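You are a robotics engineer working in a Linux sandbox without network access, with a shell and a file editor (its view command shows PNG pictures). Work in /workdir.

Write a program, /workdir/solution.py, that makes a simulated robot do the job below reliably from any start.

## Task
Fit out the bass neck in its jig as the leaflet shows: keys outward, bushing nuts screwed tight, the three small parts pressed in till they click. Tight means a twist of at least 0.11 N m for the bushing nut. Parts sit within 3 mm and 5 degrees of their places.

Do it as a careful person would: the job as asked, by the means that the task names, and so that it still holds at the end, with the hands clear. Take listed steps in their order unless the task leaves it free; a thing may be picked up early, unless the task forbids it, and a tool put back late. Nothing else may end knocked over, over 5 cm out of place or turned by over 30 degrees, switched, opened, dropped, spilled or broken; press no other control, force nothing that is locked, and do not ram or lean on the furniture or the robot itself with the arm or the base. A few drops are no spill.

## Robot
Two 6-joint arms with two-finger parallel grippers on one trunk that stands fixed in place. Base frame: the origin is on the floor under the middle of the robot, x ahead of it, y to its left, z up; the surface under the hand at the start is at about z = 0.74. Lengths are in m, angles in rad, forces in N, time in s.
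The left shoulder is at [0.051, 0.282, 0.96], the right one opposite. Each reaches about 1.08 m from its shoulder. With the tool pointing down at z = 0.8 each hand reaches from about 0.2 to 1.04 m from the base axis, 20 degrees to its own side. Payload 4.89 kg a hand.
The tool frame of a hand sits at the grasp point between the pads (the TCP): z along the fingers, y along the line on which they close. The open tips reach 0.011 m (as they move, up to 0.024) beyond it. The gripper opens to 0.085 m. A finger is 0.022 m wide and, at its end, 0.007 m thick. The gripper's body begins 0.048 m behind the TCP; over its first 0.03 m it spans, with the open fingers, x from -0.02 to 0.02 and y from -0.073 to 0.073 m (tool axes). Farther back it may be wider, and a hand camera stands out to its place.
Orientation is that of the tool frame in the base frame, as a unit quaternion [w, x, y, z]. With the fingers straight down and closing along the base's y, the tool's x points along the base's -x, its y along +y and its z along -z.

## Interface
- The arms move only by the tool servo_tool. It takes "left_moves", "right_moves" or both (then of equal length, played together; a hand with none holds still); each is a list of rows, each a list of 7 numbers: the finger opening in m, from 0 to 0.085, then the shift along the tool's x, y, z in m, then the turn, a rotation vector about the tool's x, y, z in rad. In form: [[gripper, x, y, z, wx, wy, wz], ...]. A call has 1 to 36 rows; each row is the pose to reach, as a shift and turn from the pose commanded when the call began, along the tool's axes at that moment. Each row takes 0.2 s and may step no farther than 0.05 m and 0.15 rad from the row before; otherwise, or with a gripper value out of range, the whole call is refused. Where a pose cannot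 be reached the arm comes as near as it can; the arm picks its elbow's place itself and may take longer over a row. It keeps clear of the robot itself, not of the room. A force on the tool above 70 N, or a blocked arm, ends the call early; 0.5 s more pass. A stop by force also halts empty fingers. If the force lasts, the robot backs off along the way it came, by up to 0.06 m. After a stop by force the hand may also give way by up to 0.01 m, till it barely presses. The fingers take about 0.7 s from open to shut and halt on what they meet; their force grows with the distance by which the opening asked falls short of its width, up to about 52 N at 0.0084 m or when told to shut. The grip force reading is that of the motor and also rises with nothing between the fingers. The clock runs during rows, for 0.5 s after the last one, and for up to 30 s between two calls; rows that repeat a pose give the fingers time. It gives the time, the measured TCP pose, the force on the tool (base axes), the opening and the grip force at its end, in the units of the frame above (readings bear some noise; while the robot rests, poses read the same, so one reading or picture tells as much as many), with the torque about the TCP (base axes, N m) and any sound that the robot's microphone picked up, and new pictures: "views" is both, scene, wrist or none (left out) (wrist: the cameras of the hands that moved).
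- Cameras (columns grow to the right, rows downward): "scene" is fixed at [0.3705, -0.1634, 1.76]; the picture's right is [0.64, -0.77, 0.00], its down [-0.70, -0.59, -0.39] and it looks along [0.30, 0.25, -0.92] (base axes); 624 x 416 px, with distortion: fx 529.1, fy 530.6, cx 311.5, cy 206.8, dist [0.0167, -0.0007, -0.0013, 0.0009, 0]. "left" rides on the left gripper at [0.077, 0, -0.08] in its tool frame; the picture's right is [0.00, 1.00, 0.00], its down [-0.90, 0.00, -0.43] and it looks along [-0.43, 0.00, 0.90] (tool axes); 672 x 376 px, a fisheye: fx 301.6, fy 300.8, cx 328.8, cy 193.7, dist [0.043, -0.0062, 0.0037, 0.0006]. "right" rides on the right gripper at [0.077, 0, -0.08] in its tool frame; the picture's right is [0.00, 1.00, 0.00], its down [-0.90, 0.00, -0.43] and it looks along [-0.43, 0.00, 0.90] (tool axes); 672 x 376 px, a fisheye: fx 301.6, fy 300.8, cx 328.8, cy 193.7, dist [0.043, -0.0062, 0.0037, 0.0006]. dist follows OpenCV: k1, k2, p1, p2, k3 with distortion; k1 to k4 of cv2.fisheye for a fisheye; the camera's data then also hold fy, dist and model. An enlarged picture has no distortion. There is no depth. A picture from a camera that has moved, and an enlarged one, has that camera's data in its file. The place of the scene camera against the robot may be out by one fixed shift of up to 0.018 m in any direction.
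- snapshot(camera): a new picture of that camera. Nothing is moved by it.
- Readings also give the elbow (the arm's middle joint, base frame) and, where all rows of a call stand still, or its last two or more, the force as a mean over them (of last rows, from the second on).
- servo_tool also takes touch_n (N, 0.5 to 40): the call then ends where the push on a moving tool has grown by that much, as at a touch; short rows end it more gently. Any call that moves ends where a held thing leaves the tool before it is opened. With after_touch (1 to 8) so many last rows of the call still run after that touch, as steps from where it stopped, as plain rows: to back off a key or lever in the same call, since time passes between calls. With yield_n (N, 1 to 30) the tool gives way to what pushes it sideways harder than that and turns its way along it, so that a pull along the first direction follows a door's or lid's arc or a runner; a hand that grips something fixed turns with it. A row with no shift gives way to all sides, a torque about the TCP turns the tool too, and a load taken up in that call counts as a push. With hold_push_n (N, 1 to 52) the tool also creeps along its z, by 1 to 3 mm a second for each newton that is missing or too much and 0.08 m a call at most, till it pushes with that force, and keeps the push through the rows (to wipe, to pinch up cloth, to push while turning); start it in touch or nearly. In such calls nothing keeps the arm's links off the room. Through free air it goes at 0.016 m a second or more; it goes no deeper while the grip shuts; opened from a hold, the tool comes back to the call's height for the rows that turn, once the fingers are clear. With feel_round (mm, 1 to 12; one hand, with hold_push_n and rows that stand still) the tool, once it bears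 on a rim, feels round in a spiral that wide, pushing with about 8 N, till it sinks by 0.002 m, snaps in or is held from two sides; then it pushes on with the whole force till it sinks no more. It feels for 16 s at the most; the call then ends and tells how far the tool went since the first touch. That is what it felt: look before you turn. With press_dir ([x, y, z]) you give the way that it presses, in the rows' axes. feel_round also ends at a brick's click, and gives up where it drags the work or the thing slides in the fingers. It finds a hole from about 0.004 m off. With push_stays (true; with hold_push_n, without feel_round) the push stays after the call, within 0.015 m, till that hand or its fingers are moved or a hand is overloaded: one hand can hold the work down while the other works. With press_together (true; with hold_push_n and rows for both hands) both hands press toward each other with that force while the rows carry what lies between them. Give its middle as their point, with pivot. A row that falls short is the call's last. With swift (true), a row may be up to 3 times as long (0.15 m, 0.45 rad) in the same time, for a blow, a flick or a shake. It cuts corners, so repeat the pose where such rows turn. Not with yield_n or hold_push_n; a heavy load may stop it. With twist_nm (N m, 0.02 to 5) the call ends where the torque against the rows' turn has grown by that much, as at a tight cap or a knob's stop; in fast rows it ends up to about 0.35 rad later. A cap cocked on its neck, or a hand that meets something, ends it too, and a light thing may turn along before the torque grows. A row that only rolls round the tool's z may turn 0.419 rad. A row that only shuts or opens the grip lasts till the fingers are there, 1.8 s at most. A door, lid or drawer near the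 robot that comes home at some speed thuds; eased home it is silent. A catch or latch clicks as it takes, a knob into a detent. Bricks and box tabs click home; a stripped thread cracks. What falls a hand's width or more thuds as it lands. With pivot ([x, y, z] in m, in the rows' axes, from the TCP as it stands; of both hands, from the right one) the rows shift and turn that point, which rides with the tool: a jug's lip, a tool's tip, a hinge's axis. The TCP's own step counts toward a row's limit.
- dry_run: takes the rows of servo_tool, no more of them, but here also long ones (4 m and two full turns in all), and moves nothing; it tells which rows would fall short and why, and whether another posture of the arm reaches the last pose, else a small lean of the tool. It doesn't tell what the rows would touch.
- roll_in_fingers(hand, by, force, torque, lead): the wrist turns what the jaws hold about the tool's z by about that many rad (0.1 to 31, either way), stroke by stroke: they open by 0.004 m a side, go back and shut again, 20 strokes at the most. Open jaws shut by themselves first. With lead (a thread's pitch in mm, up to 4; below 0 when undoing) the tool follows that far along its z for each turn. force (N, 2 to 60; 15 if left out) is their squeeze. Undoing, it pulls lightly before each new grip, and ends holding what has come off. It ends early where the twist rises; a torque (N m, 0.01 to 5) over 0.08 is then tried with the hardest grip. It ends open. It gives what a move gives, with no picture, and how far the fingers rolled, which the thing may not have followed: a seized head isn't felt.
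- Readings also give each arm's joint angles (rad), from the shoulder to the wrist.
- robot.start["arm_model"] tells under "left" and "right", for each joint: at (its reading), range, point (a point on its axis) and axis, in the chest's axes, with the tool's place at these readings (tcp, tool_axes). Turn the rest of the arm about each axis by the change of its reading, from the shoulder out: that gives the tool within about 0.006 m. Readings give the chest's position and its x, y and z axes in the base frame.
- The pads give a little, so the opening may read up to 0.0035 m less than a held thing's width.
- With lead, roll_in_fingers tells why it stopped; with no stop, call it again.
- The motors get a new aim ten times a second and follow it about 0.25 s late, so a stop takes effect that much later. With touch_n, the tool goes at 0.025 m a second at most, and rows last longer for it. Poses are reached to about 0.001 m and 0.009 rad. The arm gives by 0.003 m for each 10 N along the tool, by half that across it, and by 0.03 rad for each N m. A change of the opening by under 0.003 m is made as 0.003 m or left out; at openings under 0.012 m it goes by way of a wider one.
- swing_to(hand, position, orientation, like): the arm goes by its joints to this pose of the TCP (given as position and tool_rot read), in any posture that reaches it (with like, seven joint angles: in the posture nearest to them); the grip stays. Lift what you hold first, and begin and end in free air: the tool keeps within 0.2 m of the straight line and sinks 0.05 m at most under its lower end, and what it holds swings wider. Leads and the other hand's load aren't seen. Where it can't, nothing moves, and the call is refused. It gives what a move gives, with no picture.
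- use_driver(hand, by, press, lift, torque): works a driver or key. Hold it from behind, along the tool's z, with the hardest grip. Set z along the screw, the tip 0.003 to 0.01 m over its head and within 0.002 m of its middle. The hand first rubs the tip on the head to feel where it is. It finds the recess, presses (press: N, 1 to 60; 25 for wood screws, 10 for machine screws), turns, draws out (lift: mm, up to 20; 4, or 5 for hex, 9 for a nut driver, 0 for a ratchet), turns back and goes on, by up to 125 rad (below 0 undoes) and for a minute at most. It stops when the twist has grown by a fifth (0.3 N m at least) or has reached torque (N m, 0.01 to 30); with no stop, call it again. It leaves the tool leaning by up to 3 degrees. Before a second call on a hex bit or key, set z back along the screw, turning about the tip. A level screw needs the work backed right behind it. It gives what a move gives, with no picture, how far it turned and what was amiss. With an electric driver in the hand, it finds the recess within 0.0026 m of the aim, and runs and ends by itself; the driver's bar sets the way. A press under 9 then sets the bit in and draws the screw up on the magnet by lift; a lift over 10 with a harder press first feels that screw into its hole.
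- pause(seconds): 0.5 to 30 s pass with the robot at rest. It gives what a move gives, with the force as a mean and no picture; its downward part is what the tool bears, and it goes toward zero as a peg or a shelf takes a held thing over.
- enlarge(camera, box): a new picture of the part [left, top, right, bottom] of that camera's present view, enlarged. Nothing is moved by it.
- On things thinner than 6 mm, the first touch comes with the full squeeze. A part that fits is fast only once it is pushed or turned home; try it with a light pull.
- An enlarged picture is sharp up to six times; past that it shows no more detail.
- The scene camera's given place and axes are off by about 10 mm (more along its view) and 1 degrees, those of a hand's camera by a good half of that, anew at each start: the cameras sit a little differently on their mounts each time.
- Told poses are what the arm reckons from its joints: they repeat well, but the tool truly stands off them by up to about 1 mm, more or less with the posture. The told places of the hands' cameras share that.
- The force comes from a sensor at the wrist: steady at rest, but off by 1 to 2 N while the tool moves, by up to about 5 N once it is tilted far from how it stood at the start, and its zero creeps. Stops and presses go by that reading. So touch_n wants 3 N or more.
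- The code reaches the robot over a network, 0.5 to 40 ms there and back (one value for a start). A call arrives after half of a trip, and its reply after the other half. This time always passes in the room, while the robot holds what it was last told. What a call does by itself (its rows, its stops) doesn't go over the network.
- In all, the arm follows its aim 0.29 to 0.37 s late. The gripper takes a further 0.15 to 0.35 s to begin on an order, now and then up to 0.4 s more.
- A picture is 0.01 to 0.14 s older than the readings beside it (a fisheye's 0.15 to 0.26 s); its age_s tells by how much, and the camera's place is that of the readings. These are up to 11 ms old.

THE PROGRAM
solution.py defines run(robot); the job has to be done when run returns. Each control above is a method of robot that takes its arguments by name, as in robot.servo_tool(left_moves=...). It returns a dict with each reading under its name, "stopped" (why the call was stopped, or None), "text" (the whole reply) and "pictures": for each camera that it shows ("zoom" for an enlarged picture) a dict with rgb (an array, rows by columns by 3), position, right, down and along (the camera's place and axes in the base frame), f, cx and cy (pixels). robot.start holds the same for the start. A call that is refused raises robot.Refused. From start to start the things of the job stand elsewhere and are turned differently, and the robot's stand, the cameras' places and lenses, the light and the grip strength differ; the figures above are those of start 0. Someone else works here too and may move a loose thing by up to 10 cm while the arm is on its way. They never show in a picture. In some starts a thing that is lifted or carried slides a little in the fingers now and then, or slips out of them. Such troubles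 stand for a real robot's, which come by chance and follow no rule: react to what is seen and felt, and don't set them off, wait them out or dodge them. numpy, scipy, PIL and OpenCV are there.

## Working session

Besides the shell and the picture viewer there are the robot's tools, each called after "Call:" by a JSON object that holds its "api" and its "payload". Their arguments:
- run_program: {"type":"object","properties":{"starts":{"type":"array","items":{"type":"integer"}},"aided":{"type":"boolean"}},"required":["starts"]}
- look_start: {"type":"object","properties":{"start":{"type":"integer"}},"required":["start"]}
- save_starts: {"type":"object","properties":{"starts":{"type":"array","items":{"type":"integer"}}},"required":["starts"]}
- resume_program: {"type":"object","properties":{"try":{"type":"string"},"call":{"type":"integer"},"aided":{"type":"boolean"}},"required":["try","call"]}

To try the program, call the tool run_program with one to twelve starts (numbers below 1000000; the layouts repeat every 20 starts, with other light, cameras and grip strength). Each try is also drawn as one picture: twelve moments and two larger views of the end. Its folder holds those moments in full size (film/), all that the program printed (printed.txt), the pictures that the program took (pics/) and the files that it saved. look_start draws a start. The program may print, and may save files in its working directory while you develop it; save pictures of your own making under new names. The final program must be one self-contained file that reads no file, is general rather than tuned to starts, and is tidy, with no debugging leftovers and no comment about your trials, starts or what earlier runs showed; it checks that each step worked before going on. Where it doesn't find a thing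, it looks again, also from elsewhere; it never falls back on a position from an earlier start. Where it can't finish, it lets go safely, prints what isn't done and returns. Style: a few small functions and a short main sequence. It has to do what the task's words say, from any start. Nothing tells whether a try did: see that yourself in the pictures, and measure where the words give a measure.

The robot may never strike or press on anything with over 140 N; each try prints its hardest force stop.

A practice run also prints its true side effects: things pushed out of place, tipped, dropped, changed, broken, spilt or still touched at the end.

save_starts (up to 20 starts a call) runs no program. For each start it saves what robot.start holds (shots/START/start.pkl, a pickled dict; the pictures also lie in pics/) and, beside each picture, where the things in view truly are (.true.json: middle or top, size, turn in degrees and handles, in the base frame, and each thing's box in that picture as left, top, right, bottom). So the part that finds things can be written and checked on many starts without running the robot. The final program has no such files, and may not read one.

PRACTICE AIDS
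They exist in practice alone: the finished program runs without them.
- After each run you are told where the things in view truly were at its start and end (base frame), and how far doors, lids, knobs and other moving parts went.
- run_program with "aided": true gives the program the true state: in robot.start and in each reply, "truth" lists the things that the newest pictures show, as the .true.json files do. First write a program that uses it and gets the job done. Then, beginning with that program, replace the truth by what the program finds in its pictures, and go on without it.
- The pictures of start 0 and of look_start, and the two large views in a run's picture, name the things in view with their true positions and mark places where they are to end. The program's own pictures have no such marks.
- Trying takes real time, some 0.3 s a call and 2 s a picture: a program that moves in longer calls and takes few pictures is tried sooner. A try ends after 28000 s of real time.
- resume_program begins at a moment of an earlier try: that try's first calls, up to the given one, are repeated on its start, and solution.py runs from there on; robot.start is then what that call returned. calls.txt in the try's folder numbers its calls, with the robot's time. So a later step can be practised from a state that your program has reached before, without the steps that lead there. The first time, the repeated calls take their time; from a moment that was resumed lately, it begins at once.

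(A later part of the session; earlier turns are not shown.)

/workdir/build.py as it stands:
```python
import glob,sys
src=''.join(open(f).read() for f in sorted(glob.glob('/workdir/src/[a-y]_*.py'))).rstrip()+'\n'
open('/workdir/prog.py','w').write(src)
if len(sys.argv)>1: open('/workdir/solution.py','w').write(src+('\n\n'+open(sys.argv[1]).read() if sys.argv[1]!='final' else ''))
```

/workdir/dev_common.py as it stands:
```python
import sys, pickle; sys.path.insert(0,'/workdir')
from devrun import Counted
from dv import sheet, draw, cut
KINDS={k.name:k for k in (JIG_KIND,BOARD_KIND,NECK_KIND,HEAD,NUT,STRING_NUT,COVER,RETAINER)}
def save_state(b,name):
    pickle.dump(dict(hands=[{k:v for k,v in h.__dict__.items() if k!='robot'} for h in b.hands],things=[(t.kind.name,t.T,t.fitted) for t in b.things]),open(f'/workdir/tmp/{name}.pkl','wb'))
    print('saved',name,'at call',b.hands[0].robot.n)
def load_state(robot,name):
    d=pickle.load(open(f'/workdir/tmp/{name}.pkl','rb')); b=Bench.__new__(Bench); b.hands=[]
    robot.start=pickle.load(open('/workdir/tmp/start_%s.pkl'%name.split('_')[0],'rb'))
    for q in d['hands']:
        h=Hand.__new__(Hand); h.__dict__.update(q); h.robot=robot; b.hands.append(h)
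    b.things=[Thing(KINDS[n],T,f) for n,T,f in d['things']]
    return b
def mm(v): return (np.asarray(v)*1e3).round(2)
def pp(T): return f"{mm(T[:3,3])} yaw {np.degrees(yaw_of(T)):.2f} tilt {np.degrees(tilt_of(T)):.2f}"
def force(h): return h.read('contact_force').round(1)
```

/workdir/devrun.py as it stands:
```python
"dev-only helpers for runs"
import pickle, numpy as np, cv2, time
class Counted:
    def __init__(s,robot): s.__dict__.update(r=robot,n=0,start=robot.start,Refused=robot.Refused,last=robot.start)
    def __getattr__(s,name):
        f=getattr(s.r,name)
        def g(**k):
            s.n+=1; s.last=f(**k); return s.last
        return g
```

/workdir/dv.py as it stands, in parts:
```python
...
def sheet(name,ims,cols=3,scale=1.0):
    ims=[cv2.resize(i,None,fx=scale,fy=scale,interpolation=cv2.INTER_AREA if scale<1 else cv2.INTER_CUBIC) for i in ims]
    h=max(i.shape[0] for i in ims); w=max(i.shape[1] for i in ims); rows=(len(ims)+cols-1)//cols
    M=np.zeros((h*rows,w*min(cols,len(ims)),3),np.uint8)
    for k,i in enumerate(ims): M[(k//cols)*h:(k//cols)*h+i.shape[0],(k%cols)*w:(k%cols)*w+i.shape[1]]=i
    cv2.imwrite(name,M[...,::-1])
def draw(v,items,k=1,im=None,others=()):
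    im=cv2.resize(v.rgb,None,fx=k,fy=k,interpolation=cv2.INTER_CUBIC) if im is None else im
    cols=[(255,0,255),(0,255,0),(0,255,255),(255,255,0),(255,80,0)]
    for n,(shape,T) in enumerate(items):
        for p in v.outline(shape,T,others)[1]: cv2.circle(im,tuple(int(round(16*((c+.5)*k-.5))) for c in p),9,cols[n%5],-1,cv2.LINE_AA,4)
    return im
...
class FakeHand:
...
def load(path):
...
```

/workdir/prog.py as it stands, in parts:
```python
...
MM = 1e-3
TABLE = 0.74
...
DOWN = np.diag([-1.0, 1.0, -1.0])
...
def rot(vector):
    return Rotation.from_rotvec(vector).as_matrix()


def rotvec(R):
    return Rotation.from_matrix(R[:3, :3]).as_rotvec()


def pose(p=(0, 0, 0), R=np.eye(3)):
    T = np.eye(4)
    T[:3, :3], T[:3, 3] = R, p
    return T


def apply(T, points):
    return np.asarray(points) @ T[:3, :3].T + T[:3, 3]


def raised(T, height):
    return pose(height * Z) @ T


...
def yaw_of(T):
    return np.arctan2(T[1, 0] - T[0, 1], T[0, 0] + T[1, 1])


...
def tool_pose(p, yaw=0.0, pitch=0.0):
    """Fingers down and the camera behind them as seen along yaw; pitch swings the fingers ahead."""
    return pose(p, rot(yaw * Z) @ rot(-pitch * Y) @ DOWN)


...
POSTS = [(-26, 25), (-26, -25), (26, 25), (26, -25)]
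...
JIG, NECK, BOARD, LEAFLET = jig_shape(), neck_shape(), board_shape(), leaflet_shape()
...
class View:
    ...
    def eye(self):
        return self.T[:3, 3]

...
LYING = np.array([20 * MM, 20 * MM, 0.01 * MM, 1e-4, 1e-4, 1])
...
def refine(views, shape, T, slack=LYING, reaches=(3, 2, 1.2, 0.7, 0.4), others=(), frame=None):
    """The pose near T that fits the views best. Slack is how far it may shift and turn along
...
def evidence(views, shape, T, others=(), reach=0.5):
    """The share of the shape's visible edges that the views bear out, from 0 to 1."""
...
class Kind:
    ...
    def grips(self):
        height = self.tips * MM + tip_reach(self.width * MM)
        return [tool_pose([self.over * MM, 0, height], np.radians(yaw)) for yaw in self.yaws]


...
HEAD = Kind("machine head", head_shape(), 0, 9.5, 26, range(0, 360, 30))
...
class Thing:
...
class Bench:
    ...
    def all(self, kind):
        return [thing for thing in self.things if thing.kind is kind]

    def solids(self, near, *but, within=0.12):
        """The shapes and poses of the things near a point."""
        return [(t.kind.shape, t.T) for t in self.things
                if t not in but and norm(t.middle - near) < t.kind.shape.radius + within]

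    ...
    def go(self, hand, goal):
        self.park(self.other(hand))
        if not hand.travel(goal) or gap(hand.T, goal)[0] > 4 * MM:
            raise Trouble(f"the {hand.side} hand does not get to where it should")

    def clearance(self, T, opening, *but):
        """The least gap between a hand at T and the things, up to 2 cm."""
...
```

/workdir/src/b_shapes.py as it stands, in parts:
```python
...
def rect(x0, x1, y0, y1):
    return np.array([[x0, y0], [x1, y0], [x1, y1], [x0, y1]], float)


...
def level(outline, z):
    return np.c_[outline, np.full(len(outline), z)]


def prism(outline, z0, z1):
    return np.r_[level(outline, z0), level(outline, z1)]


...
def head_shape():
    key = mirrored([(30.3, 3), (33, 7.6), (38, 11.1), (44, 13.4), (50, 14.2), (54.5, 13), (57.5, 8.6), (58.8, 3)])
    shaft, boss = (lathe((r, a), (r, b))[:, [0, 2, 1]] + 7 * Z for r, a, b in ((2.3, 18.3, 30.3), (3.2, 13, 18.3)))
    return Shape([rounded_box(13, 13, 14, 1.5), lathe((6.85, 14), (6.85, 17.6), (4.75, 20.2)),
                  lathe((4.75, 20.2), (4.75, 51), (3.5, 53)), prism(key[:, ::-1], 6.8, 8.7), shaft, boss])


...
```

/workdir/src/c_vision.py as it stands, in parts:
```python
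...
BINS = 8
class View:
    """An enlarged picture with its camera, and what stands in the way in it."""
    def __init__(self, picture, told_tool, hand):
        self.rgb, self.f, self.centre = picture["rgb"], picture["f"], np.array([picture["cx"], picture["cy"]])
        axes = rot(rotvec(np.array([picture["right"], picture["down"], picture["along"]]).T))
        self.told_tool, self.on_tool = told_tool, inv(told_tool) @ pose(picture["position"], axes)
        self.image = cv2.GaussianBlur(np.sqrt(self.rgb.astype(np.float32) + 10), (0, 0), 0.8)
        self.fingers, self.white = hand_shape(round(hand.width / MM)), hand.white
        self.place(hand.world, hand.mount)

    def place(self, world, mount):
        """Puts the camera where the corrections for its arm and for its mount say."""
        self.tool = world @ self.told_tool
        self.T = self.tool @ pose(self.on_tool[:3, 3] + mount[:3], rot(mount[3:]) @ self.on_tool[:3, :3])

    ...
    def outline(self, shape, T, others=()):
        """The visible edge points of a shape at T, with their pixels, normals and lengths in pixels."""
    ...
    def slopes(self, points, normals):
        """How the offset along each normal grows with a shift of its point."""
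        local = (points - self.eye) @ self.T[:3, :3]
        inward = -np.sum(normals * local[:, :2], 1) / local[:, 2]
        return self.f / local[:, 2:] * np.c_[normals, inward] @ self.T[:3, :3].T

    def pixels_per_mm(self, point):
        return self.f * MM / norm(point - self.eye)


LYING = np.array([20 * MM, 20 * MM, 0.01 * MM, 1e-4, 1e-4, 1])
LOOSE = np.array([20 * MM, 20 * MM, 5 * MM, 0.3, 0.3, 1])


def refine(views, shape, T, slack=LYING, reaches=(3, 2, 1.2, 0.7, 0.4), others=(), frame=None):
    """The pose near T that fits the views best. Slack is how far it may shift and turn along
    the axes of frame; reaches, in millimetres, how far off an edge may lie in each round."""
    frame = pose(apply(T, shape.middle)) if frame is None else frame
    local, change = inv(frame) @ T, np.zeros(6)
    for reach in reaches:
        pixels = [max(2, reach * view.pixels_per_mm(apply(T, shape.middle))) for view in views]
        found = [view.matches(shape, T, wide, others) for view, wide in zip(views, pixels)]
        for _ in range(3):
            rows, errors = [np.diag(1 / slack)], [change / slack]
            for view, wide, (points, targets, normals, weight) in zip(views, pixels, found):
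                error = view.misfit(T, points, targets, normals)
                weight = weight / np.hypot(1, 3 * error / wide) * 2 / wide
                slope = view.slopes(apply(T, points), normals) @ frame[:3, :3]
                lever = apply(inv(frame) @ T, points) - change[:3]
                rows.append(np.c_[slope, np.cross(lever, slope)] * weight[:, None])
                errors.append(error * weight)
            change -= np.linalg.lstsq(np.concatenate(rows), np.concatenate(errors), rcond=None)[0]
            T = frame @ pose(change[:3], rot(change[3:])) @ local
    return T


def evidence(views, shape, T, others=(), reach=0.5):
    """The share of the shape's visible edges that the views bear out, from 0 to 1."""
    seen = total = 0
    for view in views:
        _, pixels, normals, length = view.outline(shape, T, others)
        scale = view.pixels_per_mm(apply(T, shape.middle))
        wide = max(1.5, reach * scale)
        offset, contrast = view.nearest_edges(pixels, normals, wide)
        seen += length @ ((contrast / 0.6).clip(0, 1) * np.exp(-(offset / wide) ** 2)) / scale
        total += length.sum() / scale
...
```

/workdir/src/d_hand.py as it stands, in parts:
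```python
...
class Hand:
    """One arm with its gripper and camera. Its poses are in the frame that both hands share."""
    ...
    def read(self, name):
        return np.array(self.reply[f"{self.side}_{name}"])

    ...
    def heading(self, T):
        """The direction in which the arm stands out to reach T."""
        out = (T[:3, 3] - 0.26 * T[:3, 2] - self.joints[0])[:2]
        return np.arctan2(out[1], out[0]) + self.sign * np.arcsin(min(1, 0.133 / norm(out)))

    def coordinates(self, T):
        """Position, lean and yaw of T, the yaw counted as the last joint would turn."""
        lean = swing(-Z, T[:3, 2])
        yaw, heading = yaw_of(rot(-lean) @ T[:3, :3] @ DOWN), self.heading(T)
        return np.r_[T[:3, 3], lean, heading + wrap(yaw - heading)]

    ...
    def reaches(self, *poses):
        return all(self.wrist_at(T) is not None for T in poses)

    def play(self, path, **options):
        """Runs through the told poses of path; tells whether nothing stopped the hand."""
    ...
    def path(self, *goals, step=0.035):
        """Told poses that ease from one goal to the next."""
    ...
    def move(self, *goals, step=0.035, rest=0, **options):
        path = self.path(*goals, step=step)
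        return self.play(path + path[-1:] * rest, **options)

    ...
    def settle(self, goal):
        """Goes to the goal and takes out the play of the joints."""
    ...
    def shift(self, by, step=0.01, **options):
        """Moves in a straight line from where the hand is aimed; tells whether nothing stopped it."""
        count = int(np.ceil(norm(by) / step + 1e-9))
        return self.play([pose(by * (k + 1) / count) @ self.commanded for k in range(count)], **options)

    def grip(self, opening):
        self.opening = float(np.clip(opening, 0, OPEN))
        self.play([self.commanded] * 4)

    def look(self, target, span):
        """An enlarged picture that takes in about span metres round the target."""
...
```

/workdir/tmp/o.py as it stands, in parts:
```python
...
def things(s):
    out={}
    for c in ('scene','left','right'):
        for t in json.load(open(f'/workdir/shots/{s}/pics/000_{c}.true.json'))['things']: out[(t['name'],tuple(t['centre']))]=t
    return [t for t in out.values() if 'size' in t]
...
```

```bash
cd /workdir && cat >> dev_common.py <<'EOF'
import json
def truth_things(start):
    sys.path.insert(0,'/workdir/tmp'); from o import things
    out=[]
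    for t in things(start%20):
        k=KINDS.get(t['name'])
        if k is None: continue
        R=rot(np.radians(t['yaw'])*Z)@rot(np.radians(t['tilt'])*Y)
        out.append(Thing(k,pose(np.array(t['centre'])-R@k.shape.middle,R)))
    return out
NS=[0]
def snap(name,views,items,half=None,P=None,others=()):
    ims=[draw(v,items,others=others) for v in views]
    NS[0]+=1; sheet(f'd{NS[0]:02d}_{name}.png',ims,len(ims))
EOF
cat > dev_b.py <<'EOF'
exec(open('/workdir/dev_common.py').read())
HOVER=TABLE+.1
def over(T): return raised(T,max(0,HOVER-T[2,3]))
def examine(b,h,thing,T):
    side=[over(T@pose(R=rot(a*Z))) for a in (1.57,-1.57)]
    side=min([S for S in side if h.reaches(S)],key=lambda S:abs(h.coordinates(S)[6]-h.coordinates(T)[6])+.1*abs(h.coordinates(S)[6]))
    views=[]
    for S in (side,over(T)):
        b.go(h,S); views.append(h.look(thing.middle,2*thing.kind.shape.radius+.03))
    sh=thing.kind.shape; oth=b.solids(thing.middle,thing)
    c=[thing.T]+[thing.T@pose(sh.middle,rot(np.pi*Z))@pose(-sh.middle)]
    c=[refine(views,sh,refine(views,sh,U,others=oth),LYING+[0,0,1.5*MM,0,0,0],(1,.7,.4,.3),oth) for U in c]
    e=[evidence(views,sh,U,oth) for U in c]; U=c[int(np.argmax(e))]
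    print('  examine',np.round(e,2),pp(U),'shift',mm(apply(U,sh.middle)-thing.middle)); snap('ex',views,[(sh,U)]); thing.T=U
def pick(b,h,thing,G,squeeze=4):
    w=thing.kind.width*MM; h.opening=w+.014
    T=thing.T@G; h.move(raised(T,.02),step=.02); h.settle(raised(T,.012))
    ok=h.shift(-.012*Z,touch_n=5)
    print('  down',ok,h.reply['stopped'],mm(h.T[:3,3]-T[:3,3]),force(h))
    h.grip(w-squeeze*MM); print('  grip',mm(h.width),h.read('grip_force'),force(h))
    g=inv(h.T)@thing.T; g[1,3]=0
    h.shift(.03*Z); return g
def in_hand(b,h,thing,g,base,span):
    sh=thing.kind.shape; v=h.look(apply(h.T@g,sh.middle*[0,0,.5]),span); oth=b.solids(thing.middle,thing)
    U=refine([v],sh,h.T@g,np.array([3*MM,1*MM,.3*MM,.02,.05,.2]),(2,1.2,.7,.4,.3),oth,frame=h.T)
    B=refine([v],base.kind.shape,base.T,np.array([2*MM,2*MM,.05*MM,1e-4,1e-4,.005]),(1.5,1,.6,.4),b.solids(thing.middle,thing,base)+[(sh,U)],frame=pose(U[:3,3]))
    g2=inv(h.T)@U; d=g2@inv(g)
    print('  in hand e %.2f'%evidence([v],sh,U,oth),'d',mm(g2[:3,3]-g[:3,3]),mm(rotvec(d)),'base d',mm(apply(B@inv(base.T),U[:3,3])-U[:3,3]),'e %.2f'%evidence([v],base.kind.shape,B,[(sh,U)]))
    snap('hand',[v],[(sh,U),(base.kind.shape,B)]); return g2,B
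def run(robot):
    robot=Counted(robot); b=load_state(robot,'s0_cal'); L,R=b.hands; jig=b.things[0]; b.things+=truth_things(0)
    for thing,(x,y) in zip(b.all(HEAD),POSTS):
        seat=pose([x*MM,y*MM,18*MM],rot((y<0)*np.pi*Z)); h=L if thing.T[1,3]>0 else R
        examine(b,h,thing,tool_pose(thing.T[:3,3],h.heading(thing.T@tool_pose((0,0,0)))))
        def cost(G):
            A,B=thing.T@G,jig.T@seat@G
            if not h.reaches(A,B): return 9
            return -50*min(b.clearance(A,.025,thing),b.clearance(B,.025,thing),.008)+.05*(abs(h.coordinates(A)[6])+abs(h.coordinates(B)[6]))+.2*max(0,G[1,0])
        G=min(HEAD.grips(),key=cost); print(h.side,'yaw',np.degrees(yaw_of(G@pose(R=DOWN))),cost(G))
        b.go(h,over(thing.T@G)); g=pick(b,h,thing,G)
        b.go(h,raised(jig.T@seat@inv(g),.065)); h.move(raised(jig.T@seat@inv(g),.012),step=.02,rest=2)
        g,B=in_hand(b,h,thing,g,jig,.13)
        goal=B@seat@inv(g); h.settle(raised(goal,.009)); print('  hover',mm(h.T[:3,3]-goal[:3,3]),mm(rotvec(h.T@inv(goal))),force(h))
        ok=h.shift(-.012*Z,step=.002,touch_n=5); print('  in',ok,h.reply['stopped'],mm(h.T[:3,3]-goal[:3,3]),force(h))
        h.grip(.025); h.shift(.04*Z); thing.T=jig.T@seat; thing.fitted=True
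        v=h.look(thing.middle,.13); U=refine([v],HEAD.shape,thing.T); print('  after',pp(inv(thing.T)@U)); snap('after',[v],[(HEAD.shape,thing.T),(JIG,jig.T)])
    save_state(b,'s0_heads')
EOF
python3 build.py dev_b.py
```

```text
(no output)
```

Call:
{"api": "resume_program", "payload": {"try": "007_start0", "call": 42, "aided": true}}

```text
start 0: the program ran to its end; ended at 309 s after 113 calls; force stops 0; side effects: none; picture: runs/008_start0/film.png
truly, at the start (base frame, m): bass neck middle [0.852, -0.143, 0.752], turned -92.0 degrees; machine head middle [0.557, 0.3, 0.766], turned 11.0 degrees; machine head middle [0.527, 0.037, 0.766], turned 172.0 degrees; machine head middle [0.733, -0.308, 0.766], turned 85.0 degrees; machine head middle [0.612, -0.299, 0.766], turned 46.0 degrees; bushing nut middle [0.58, 0.039, 0.748], turned -167.0 degrees; bushing nut middle [0.645, 0.37, 0.748], turned -40.0 degrees; bushing nut middle [0.844, 0.142, 0.748], turned -134.0 degrees; bushing nut middle [0.571, -0.04, 0.748], turned -160.0 degrees; string nut middle [0.861, 0.208, 0.743], turned -142.0 degrees; truss rod cover middle [0.498, 0.157, 0.744], turned -152.0 degrees; string retainer middle [0.617, 0.079, 0.749], turned -111.0 degrees; parts board middle [0.755, 0.321, 0.749], turned -90.0 degrees
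truly, at the end (base frame, m): bass neck middle [0.852, -0.143, 0.752], turned -92.0 degrees; machine head middle [0.763, 0.177, 0.791], turned -88.0 degrees; machine head middle [0.664, 0.177, 0.785], turned 91.0 degrees; machine head middle [0.759, 0.126, 0.785], turned -90.0 degrees; machine head middle [0.664, 0.126, 0.785], turned 90.0 degrees; bushing nut middle [0.58, 0.039, 0.748], turned -167.0 degrees; bushing nut middle [0.645, 0.37, 0.748], turned -40.0 degrees; bushing nut middle [0.844, 0.142, 0.748], turned -134.0 degrees; bushing nut middle [0.571, -0.04, 0.748], turned -160.0 degrees; string nut middle [0.861, 0.208, 0.743], turned -142.0 degrees; truss rod cover middle [0.498, 0.157, 0.744], turned -152.0 degrees; string retainer middle [0.617, 0.079, 0.749], turned -111.0 degrees; parts board middle [0.755, 0.321, 0.749], turned -90.0 degrees; bass neck leaflet middle [1.017, 0.029, 0.879], turned -94.0 degrees; bass body middle [0.736, 0.577, 0.767], turned -90.0 degrees
0.45] yaw 10.88 tilt 0.00 shift [-0.64 -0.02  0.95]
left yaw 89.99999999999999 -0.3119088765675928
  down True None [ 0.21 -0.11  0.61] [-0.4 -0.1  0.3]
  grip 9.4 35.7 [-0.4 -0.2  0.3]
  in hand e 0.50 d [-0.26 -0.26 -0.03] [-5.45  5.86 10.19] base d [0.1  0.1  0.06] e 0.89
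  hover [-0.15  0.27  9.82] [-0.62  1.69 -0.53] [-0.4 -0.2 -0.6]
  in False stopped in row 6 (left hand): the force on the tool changed by as much as was asked; the commanded pose now lies on the row's line, as far along as the tool got [ 0.45 -0.43  6.32] [-0.4 -0.3  1.4]
  after [ 0.66  0.7  -0.  ] yaw 0.03 tilt 0.00
  examine [0.75 0.36] [529.15  60.14 740.69] yaw 172.14 tilt 0.00 shift [-0.98  0.46  1.19]
left yaw 180.0 -0.3145456161589221
  down True None [0.24 0.74 0.28] [-0.4 -0.5  0. ]
  grip 9.4 36.5 [-0.5 -0.1  0.2]
  in hand e 0.64 d [1.12 0.84 0.09] [-13.98  31.21 -12.35] base d [0.26 0.13 0.05] e 0.72
  hover [ 0.03 -0.1   8.53] [ 4.35 -1.27  0.47] [-0.3 -0.6 -0.3]
  in False stopped in row 4 (left hand): the force on the tool changed by as much as was asked; the commanded pose now lies on the row's line, as far along as the tool got [-0.27 -0.2   6.43] [-1.4 -0.1  0.2]
  after [-0.29 -0.   -0.  ] yaw 1.83 tilt 0.00
  examine [0.71 0.34] [ 755.13 -310.57  740.25] yaw 84.86 tilt 0.00 shift [-0.68 -0.51  0.75]
right yaw 0.0 -0.2473558965479722
  down True None [0.27 0.27 0.33] [-0.3 -0.1 -0.6]
  grip 9.4 37.3 [-0.3 -0.1  0.1]
  in hand e 0.62 d [-1.03 -0.48 -0.1 ] [  6.44 -45.36  11.52] base d [-0.12 -0.25 -0.01] e 0.61
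  hover [0.37 0.19 9.36] [-5.93  3.57 -4.82] [-0.2 -0.5 -0.4]
  in False stopped in row 7 (right hand): the force on the tool changed by as much as was asked; the commanded pose now lies on the row's line, as far along as the tool got [0.77 0.09 0.96] [1.  0.2 0.8]
  after [ 0.33 -0.5   0.  ] yaw -0.75 tilt 0.00
  examine [0.66 0.31] [ 627.15 -316.08  740.34] yaw 45.61 tilt 0.00 shift [-1.21 -1.06  0.84]
right yaw 0.0 -0.28170848735217874
  down True None [-0.05 -0.32  0.63] [-0.1 -0.1  0.2]
  grip 9.4 37.4 [ 0.  -0.1  0.7]
  in hand e 0.60 d [-1.18  1.63  0.11] [-25.01  -7.76  -9.85] base d [-0.22 -0.25  0.05] e 0.71
  hover [-0.02 -0.13  9.24] [2.71 1.95 2.79] [-0.1  0.1 -0.1]
  in False stopped in row 7 (right hand): the force on the tool changed by as much as was asked; the commanded pose now lies on the row's line, as far along as the tool got [ 0.18 -0.13  0.64] [-0.3  0.3  1.1]
  after [-0.24  0.38  0.  ] yaw -0.63 tilt 0.00
saved s0_heads at call 113
```

```bash
cd /workdir && head -3 runs/008_start0/printed.txt && ls runs/008_start0 && python3 -c "
from dv import *
import glob
f=sorted(glob.glob('runs/008_start0/d*_hand.png'))+sorted(glob.glob('runs/008_start0/d*_after.png'))
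sheet('tmp/m.png',[cv2.imread(x)[...,::-1][100:572,100:572] for x in f],4,.8)"
```

```text
  examine [0.74 0.32] [560.69 277.49 740.45] yaw 10.88 tilt 0.00 shift [-0.64 -0.02  0.95]
left yaw 89.99999999999999 -0.3119088765675928
  down True None [ 0.21 -0.11  0.61] [-0.4 -0.1  0.3]
calls.txt
d01_ex.png
d02_hand.png
d03_after.png
d04_ex.png
d05_hand.png
d06_after.png
d07_ex.png
d08_hand.png
d09_after.png
d10_ex.png
d11_hand.png
d12_after.png
film
film.png
pics
printed.txt
solution.py
```

View /workdir/tmp/m.png

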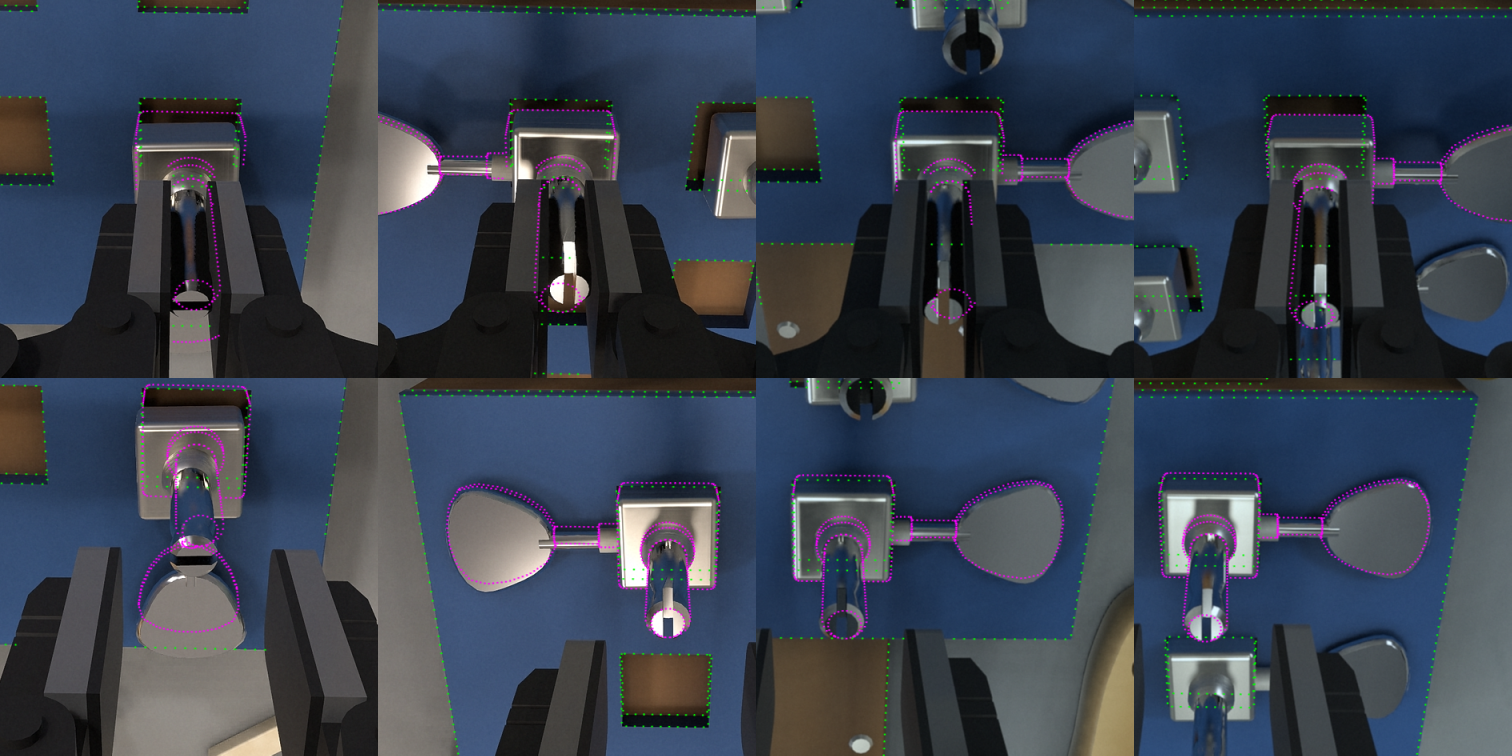

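```bash
cd /workdir && ls runs/008_start0/pics | head -50 | tr '\n' ' '; python3 -c "
from dv import *
import glob
f=sorted(glob.glob('runs/008_start0/d*_ex.png'))[:2]
sheet('tmp/m.png',[cv2.imread(x)[...,::-1][60:612] for x in f],1,1)"; sed -n 44,62p runs/008_start0/calls.txt | cut -c1-200
```

```text
056_zoom.json 056_zoom.png 059_zoom.json 059_zoom.png 063_zoom.json 063_zoom.png 080_zoom.json 080_zoom.png 089_zoom.json 089_zoom.png 093_zoom.json 093_zoom.png 096_zoom.json 096_zoom.png 112_zoom.json 112_zoom.png 121_zoom.json 121_zoom.png 127_zoom.json 127_zoom.png 130_zoom.json 130_zoom.png 148_zoom.json 148_zoom.png 156_zoom.json 156_zoom.png 161_zoom.json 161_zoom.png 164_zoom.json 164_zoom.png 179_zoom.json 179_zoom.png 187_zoom.json 187_zoom.png 44 101.1 s enlarge
45 105.8 s servo_tool
46 107.9 s servo_tool
47 108.0 s enlarge
48 113.0 s servo_tool
49 115.7 s servo_tool
50 117.7 s servo_tool
51 119.2 s servo_tool
52 120.5 s servo_tool
53 121.8 s servo_tool
54 123.1 s servo_tool
55 124.2 s servo_tool
56 126.3 s servo_tool
57 127.8 s servo_tool
58 132.5 s servo_tool
59 134.6 s servo_tool
60 136.5 s servo_tool
61 136.5 s enlarge
62 137.9 s servo_tool
```

View /workdir/tmp/m.png

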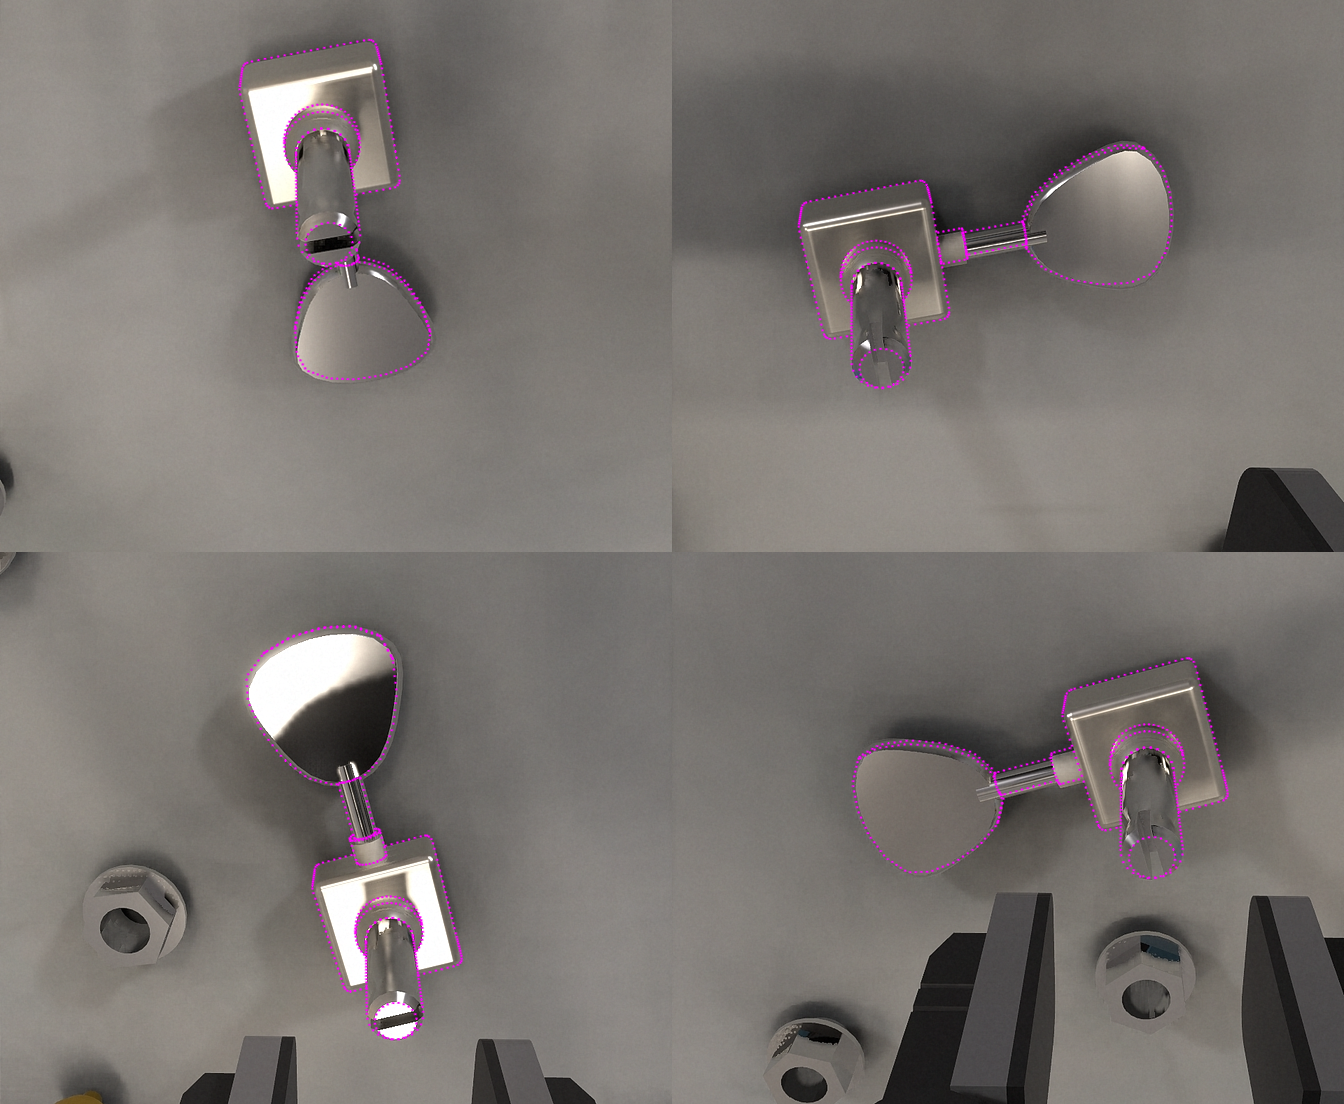

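```bash
cd /workdir && df -h . | tail -1 && du -sh runs && cat > dev_c.py <<'EOF'
exec(open('/workdir/dev_common.py').read())
def run(robot):
    robot=Counted(robot); b=load_state(robot,'s0_cal'); L,R=b.hands; jig=b.things[0]
    foot=np.array([0,0,.04])
    for h,yaw in ((L,0),(L,1.5),(R,0.3),(R,-1.5)):
        goal=tool_pose(jig.T[:3,3]+[0.02,0.02,.12],yaw); b.go(h,raised(goal,.03))
        def err(dz=0): return apply(h.T,foot)-apply(goal,foot)-dz*Z
        def to(d,n=3,R=np.eye(3)): return [inv(h.world)@pose(goal[:3,3]+d,R@goal[:3,:3])]*n
        print(h.side,yaw)
        out=[]
        for dz in (.02,.01,.006,.004,.002,0,-.002,-.004): h.play(to(dz*Z)); out.append(mm(err(dz)))
        print(' plain',*out)
        off=np.zeros(3)
        for k in range(3):
            h.play(to(off+[.004,.004,.014],2,rot([.015,.015,.015]))+to(off+.007*Z,2)+to(off,2)); e=err(); print(' again',mm(e),mm(rotvec(h.T@inv(goal))),end=''); off-=e
        off+=e; out=[]
        for dz in (-.002,-.004,-.007): h.play(to(off+dz*Z)); out.append(mm(err(dz)))
        print('\n  then',*out)
        off=np.zeros(3)
        for k in range(3):
            h.play(to(off+.012*Z,2)+to(off+.005*Z,1)+to(off,2)); e=err(); print(' vert',mm(e),end=''); off-=e
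        off+=e; out=[]
        for dz in (-.002,-.004,-.007): h.play(to(off+dz*Z)); out.append(mm(err(dz)))
        print('\n  then',*out)
EOF
python3 build.py dev_c.py
```

```text
/dev/vda        252G  1.9G   80G   3% /
413M	runs
```

Call:
{"api": "resume_program", "payload": {"try": "007_start0", "call": 42, "aided": true}}

```text
start 0: the program ran to its end; ended at 250 s after 91 calls; force stops 0; side effects: none; picture: runs/009_start0/film.png
truly, at the start (base frame, m): bass neck middle [0.852, -0.143, 0.752], turned -92.0 degrees; machine head middle [0.557, 0.3, 0.766], turned 11.0 degrees; machine head middle [0.527, 0.037, 0.766], turned 172.0 degrees; machine head middle [0.733, -0.308, 0.766], turned 85.0 degrees; machine head middle [0.612, -0.299, 0.766], turned 46.0 degrees; bushing nut middle [0.58, 0.039, 0.748], turned -167.0 degrees; bushing nut middle [0.645, 0.37, 0.748], turned -40.0 degrees; bushing nut middle [0.844, 0.142, 0.748], turned -134.0 degrees; bushing nut middle [0.571, -0.04, 0.748], turned -160.0 degrees; string nut middle [0.861, 0.208, 0.743], turned -142.0 degrees; truss rod cover middle [0.498, 0.157, 0.744], turned -152.0 degrees; string retainer middle [0.617, 0.079, 0.749], turned -111.0 degrees; parts board middle [0.755, 0.321, 0.749], turned -90.0 degrees
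truly, at the end (base frame, m): bass neck middle [0.852, -0.143, 0.752], turned -92.0 degrees; machine head middle [0.557, 0.3, 0.766], turned 11.0 degrees; machine head middle [0.527, 0.037, 0.766], turned 172.0 degrees; machine head middle [0.733, -0.308, 0.766], turned 85.0 degrees; machine head middle [0.612, -0.299, 0.766], turned 46.0 degrees; bushing nut middle [0.58, 0.039, 0.748], turned -167.0 degrees; bushing nut middle [0.645, 0.37, 0.748], turned -40.0 degrees; bushing nut middle [0.844, 0.142, 0.748], turned -134.0 degrees; bushing nut middle [0.571, -0.04, 0.748], turned -160.0 degrees; string nut middle [0.861, 0.208, 0.743], turned -142.0 degrees; truss rod cover middle [0.498, 0.157, 0.744], turned -152.0 degrees; string retainer middle [0.617, 0.079, 0.749], turned -111.0 degrees; parts board middle [0.755, 0.321, 0.749], turned -90.0 degrees; bass neck leaflet middle [1.017, 0.029, 0.879], turned -94.0 degrees; bass body middle [0.736, 0.577, 0.767], turned -90.0 degrees
left 0
 plain [0.07 0.27 0.36] [-0.01  0.37 -0.14] [ 0.09  0.17 -0.14] [ 0.19  0.07 -0.14] [-0.01  0.17  0.26] [-0.11 -0.03  0.16] [-0.21  0.07  0.26] [0.37 0.17 0.16]
 again [ 0.07 -0.43  0.56] [0. 0. 2.] again [-0.07  0.19 -0.54] [-2. -4.  0.] again [-0.15 -0.03  0.46] [ 0. -2.  2.]
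  then [-0.15  0.07  0.36] [0.05 0.07 0.46] [-0.15  0.07  0.16]
 vert [0.35 0.67 0.16] vert [-0.05 -0.73 -0.14] vert [-0.75 -0.13 -0.24]
  then [-0.75 -0.23 -0.24] [-0.55 -0.23 -0.14] [-0.65 -0.33 -0.24]
left 1.5
 plain [-0.22 -0.12 -0.04] [-0.12  0.08 -0.04] [-0.32 -0.12  0.16] [-0.22 -0.12  0.06] [-0.32 -0.12  0.06] [-0.52  0.18 -0.04] [-0.42 -0.02 -0.04] [-0.32 -0.22 -0.14]
 again [0.23 0.21 0.16] [-1.46 -1.36 -1.36] again [-0.57 -0.29  0.36] [-1.46 -1.36 -2.72] again [ 0.83 -0.09 -0.74] [-1.46 -1.36 -2.72]
  then [ 0.63 -0.29 -0.64] [ 0.93 -0.19 -0.84] [ 0.73 -0.29 -0.64]
 vert [ 0.43 -0.19  0.06] vert [-0.17  0.51 -0.14] vert [ 0.13 -0.29  0.16]
  then [-0.07 -0.39  0.06] [ 0.03 -0.59  0.16] [-0.07 -0.49  0.16]
right 0.3
 plain [-0.81  0.81  0.27] [-0.61  0.91  0.47] [-0.71  0.81  0.07] [-0.81  0.91  0.17] [-0.61  0.91  0.27] [-0.61  0.91  0.37] [-0.51  0.81  0.37] [-0.51  0.81  0.37]
 again [-0.34  1.07  0.37] [1.98 0.3  3.32] again [-0.06 -0.12  0.37] [ 2.28 -1.68  3.32] again [ 0.44 -0.22 -0.33] [ 2.28 -1.68  3.32]
  then [ 0.24 -0.02 -0.33] [ 0.14 -0.02 -0.33] [ 0.44 -0.02 -0.23]
 vert [-0.36  0.98  0.47] vert [ 0.24 -0.12 -0.33] vert [-0.26 -0.32 -0.03]
  then [-0.26 -0.42 -0.13] [-0.06 -0.42 -0.13] [-0.16 -0.42 -0.13]
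right -1.5
 plain [-0.62  0.49  0.07] [-0.82  0.99  0.17] [-0.82  0.89  0.17] [-0.82  0.79  0.07] [-0.72  0.89  0.07] [-0.62  0.89  0.17] [-0.72  0.79  0.17] [-0.82  0.69  0.27]
 again [-0.41  0.9   0.37] [ 0.1  -2.83  4.19] again [ 0.09 -0.   -0.13] [ 0.1  -2.83  4.19] again [-0.31 -0.   -0.03] [ 0.1  -2.83  4.19]
  then [-0.31  0.2  -0.13] [-0.21 -0.   -0.03] [-0.31  0.1  -0.13]
 vert [-0.81  0.8   0.17] vert [ 0.59 -0.4   0.07] vert [-0.21  0.3  -0.73]
  then [-0.21  0.3  -0.23] [-0.31  0.2  -0.23] [-0.41  0.1  -0.33]
```

```bash
cd /workdir && python3 - <<'EOF'
s=open('src/c_vision.py').read()
s=s.replace('''    def pixels_per_mm(self, point):
        return self.f * MM / norm(point - self.eye)
''','''    def pixels_per_mm(self, point):
        return self.f * MM / norm(point - self.eye)

    def field(self, shrink):
        """For each direction, how much more of an edge there is at each pixel than round about it."""
        if shrink not in self.fields:
            image = cv2.resize(self.image, None, fx=1 / shrink, fy=1 / shrink, interpolation=cv2.INTER_AREA)
            du, dv = (cv2.Sobel(image, -1, k, 1 - k, scale=0.25) for k in (1, 0))
            uu, uv, vv = (np.sum(a * b, 2) for a, b in ((du, du), (du, dv), (dv, dv)))
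            angle, strength = np.arctan2(2 * uv, uu - vv), np.sqrt(uu + vv)
            strength = strength ** 2 / (strength ** 2 + 0.5 ** 2)
            maps = []
            for k in range(BINS):
                edge = strength * np.exp(5 * (np.cos(angle - 2 * np.pi * k / BINS) - 1)).astype(np.float32)
                edge = cv2.GaussianBlur(cv2.dilate(edge, np.ones((3, 3))), (0, 0), 0.8)
                maps.append(edge - 0.7 * cv2.blur(edge, (21, 21)))
            self.fields[shrink] = np.array(maps)
        return self.fields[shrink]

    def scores(self, shape, T, shifts, others=()):
        """The length of the shape's edges, in millimetres, that the view bears out at each shift, and their whole length."""
        points, pixels, normals, length = self.outline(shape, T, others)
        scale = self.pixels_per_mm(apply(T, shape.middle))
        shrink = max(1, round(scale / 2))
        field = self.field(shrink)
        u, v = (((pixels[:, [k]] + self.slopes(apply(T, points), np.eye(2)[[k] * len(points)]) @ shifts.T + 0.5) / shrink)
                .astype(int).clip(0, field.shape[2 - k] - 1) for k in (0, 1))
        bins = np.round(np.arctan2(normals[:, 1], normals[:, 0]) / np.pi * BINS).astype(int) % BINS
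        return length / scale @ field[bins[:, None], v, u], length.sum() / scale


def scan(views, shape, poses, shifts, others=()):
    """Each pose at the best of the shifts, with its score; the best first."""
    found = []
    for T in poses:
        seen, whole = (sum(terms) for terms in zip(*(view.scores(shape, T, shifts, others) for view in views)))
        found.append((seen.max() / (whole + 10), pose(shifts[seen.argmax()]) @ T))
    return sorted(found, key=lambda entry: -entry[0])
''')
s=s.replace("        self.place(hand.world, hand.mount)\n","        self.fields = {}\n        self.place(hand.world, hand.mount)\n")
open('src/c_vision.py','w').write(s)
s=open('src/b_shapes.py').read()
s=s.replace('''prism(key[:, ::-1], 6.8, 8.7), shaft, boss])''','''prism(key[:, ::-1], 6.8, 8.7), shaft, boss],
                 [(level(rect(-12.3, 12.3, -12.3, 12.3), 13.9), Z)])''')
open('src/b_shapes.py','w').write(s)
EOF
cat >> dev_common.py <<'EOF'
REC=[]
_look=Hand.look
def _rec(self,target,span):
    v=_look(self,target,span); v.side=self.side
    cv2.imwrite(f'v{len(REC):03d}.png',v.rgb[...,::-1],[cv2.IMWRITE_PNG_COMPRESSION,1])
    REC.append(dict(f=v.f,centre=v.centre,told_tool=v.told_tool,on_tool=v.on_tool,width=self.width,white=self.white,world=self.world,mount=self.mount,side=self.side,target=np.array(target),span=span,call=self.robot.n))
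    v.n=len(REC)-1; pickle.dump(REC,open('views.pkl','wb')); return v
Hand.look=_rec
EOF
cat >> dv.py <<'EOF'
def recorded(run,idx=None):
    R=pickle.load(open(f'/workdir/runs/{run}/views.pkl','rb')); out=[]
    for i in (range(len(R)) if idx is None else idx):
        q=R[i]; h=FakeHand(); h.__dict__.update(q); C=q['told_tool']@q['on_tool']
        v=View(dict(rgb=cv2.imread(f'/workdir/runs/{run}/v{i:03d}.png')[...,::-1].copy(),f=q['f'],cx=q['centre'][0],cy=q['centre'][1],position=C[:3,3],right=C[:3,0],down=C[:3,1],along=C[:3,2]),q['told_tool'],h)
        v.side,v.target,v.span,v.n,v.call=q['side'],q['target'],q['span'],i,q['call']; out.append(v)
    return out
EOF
python3 - <<'EOF'
s=open('/workdir/dev_b.py').read()
a=s.index("def in_hand"); 
s=s[:a]+'''def in_hand(b,h,thing,g,base,span):
    sh=thing.kind.shape; v=h.look(apply(h.T@g,sh.middle*[0,0,.5]),span); oth=b.solids(thing.middle,thing)
    pad=h.T@pose(.012*Z)
    poses=[pad@pose(R=rot([0,p,y]))@inv(pad)@h.T@g for p in (0,-.08,.08,-.16,.16) for y in (0,-.07,.07)]
    c=scan([v],sh,poses,np.arange(-.008,.008,.0005)[:,None]*h.T[:3,0],oth)
    c=[refine([v],sh,U,np.array([3*MM,.5*MM,.3*MM,.004,.03,.1]),(1,.7,.4,.3),oth,frame=pad) for U in [h.T@g]+[U for _,U in c[:3]]]
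    e=[evidence([v],sh,U,oth,.3) for U in c]; U=c[int(np.argmax(e))]
    B=refine([v],base.kind.shape,base.T,np.array([2*MM,2*MM,.05*MM,1e-4,1e-4,.005]),(1.5,1,.6,.4),b.solids(thing.middle,thing,base)+[(sh,U)],frame=pose(U[:3,3]))
    g2=inv(h.T)@U; d=g2@inv(g)
    print('  in hand',v.n,np.round(e,2),'d',mm(g2[:3,3]-g[:3,3]),mm(rotvec(d)),'base d',mm(apply(B@inv(base.T),U[:3,3])-U[:3,3]),'e %.2f'%evidence([v],base.kind.shape,B,[(sh,U)]))
    snap('hand',[v],[(sh,U),(base.kind.shape,B)]); return g2,B
def run(robot):
    robot=Counted(robot); b=load_state(robot,'s0_cal'); L,R=b.hands; jig=b.things[0]; b.things+=truth_things(0)
    for thing,(x,y),miss in zip(b.all(HEAD),POSTS,([0,0,0],[.0012,0,0],[.0015,-.0015,0],[-.001,.0025,0])):
        seat=pose([x*MM,y*MM,18*MM],rot((y<0)*np.pi*Z)); h=L if thing.T[1,3]>0 else R
        examine(b,h,thing,tool_pose(thing.T[:3,3],h.heading(thing.T@tool_pose((0,0,0)))))
        def cost(G):
            A,B=thing.T@G,jig.T@seat@G
            if not h.reaches(A,B): return 9
            return -50*min(b.clearance(A,.025,thing),b.clearance(B,.025,thing),.008)+.05*(abs(h.coordinates(A)[6])+abs(h.coordinates(B)[6]))+.2*max(0,G[1,0])
        G=min(HEAD.grips(),key=cost); print(h.side,'yaw',np.degrees(yaw_of(G@pose(R=DOWN))),cost(G))
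        b.go(h,over(thing.T@G)); g=pick(b,h,thing,G)
        b.go(h,raised(jig.T@seat@inv(g),.065)); h.move(raised(jig.T@seat@inv(g),.014),step=.02,rest=2)
        g,B=in_hand(b,h,thing,g,jig,.13)
        goal=B@seat@inv(g); h.settle(pose(miss)@raised(goal,.008)); print('  hover',mm(h.T[:3,3]-goal[:3,3]),mm(rotvec(h.T@inv(goal))),force(h))
        ok=h.shift(-.010*Z,step=.002,touch_n=4); print('  in',ok,mm(h.T[:3,3]-goal[:3,3]),force(h))
        if h.T[2,3]-goal[2,3]>.003:
            in_hand(b,h,thing,g,jig,.13); t=h.reply['time_s']
            h.play([h.commanded]*2,hold_push_n=10,feel_round=4); print('  felt',h.reply['text'][:400],h.reply['time_s']-t,mm(h.T[:3,3]-goal[:3,3]),force(h)); h.commanded=h.told
            in_hand(b,h,thing,g,jig,.13)
        h.grip(.025); h.shift(.04*Z); thing.T=jig.T@seat; thing.fitted=True
        v=h.look(thing.middle,.13); U=refine([v],HEAD.shape,thing.T); print('  after',pp(inv(thing.T)@U),evidence([v],HEAD.shape,U)); snap('after',[v],[(HEAD.shape,thing.T),(JIG,jig.T)])
    save_state(b,'s0_heads')
'''
s=s.replace("print('  examine'","0 and print('  examine'").replace("    print('  down'","    0 and print('  down'")
open('/workdir/dev_b.py','w').write(s)
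EOF
python3 build.py dev_b.py
```

```text
(no output)
```

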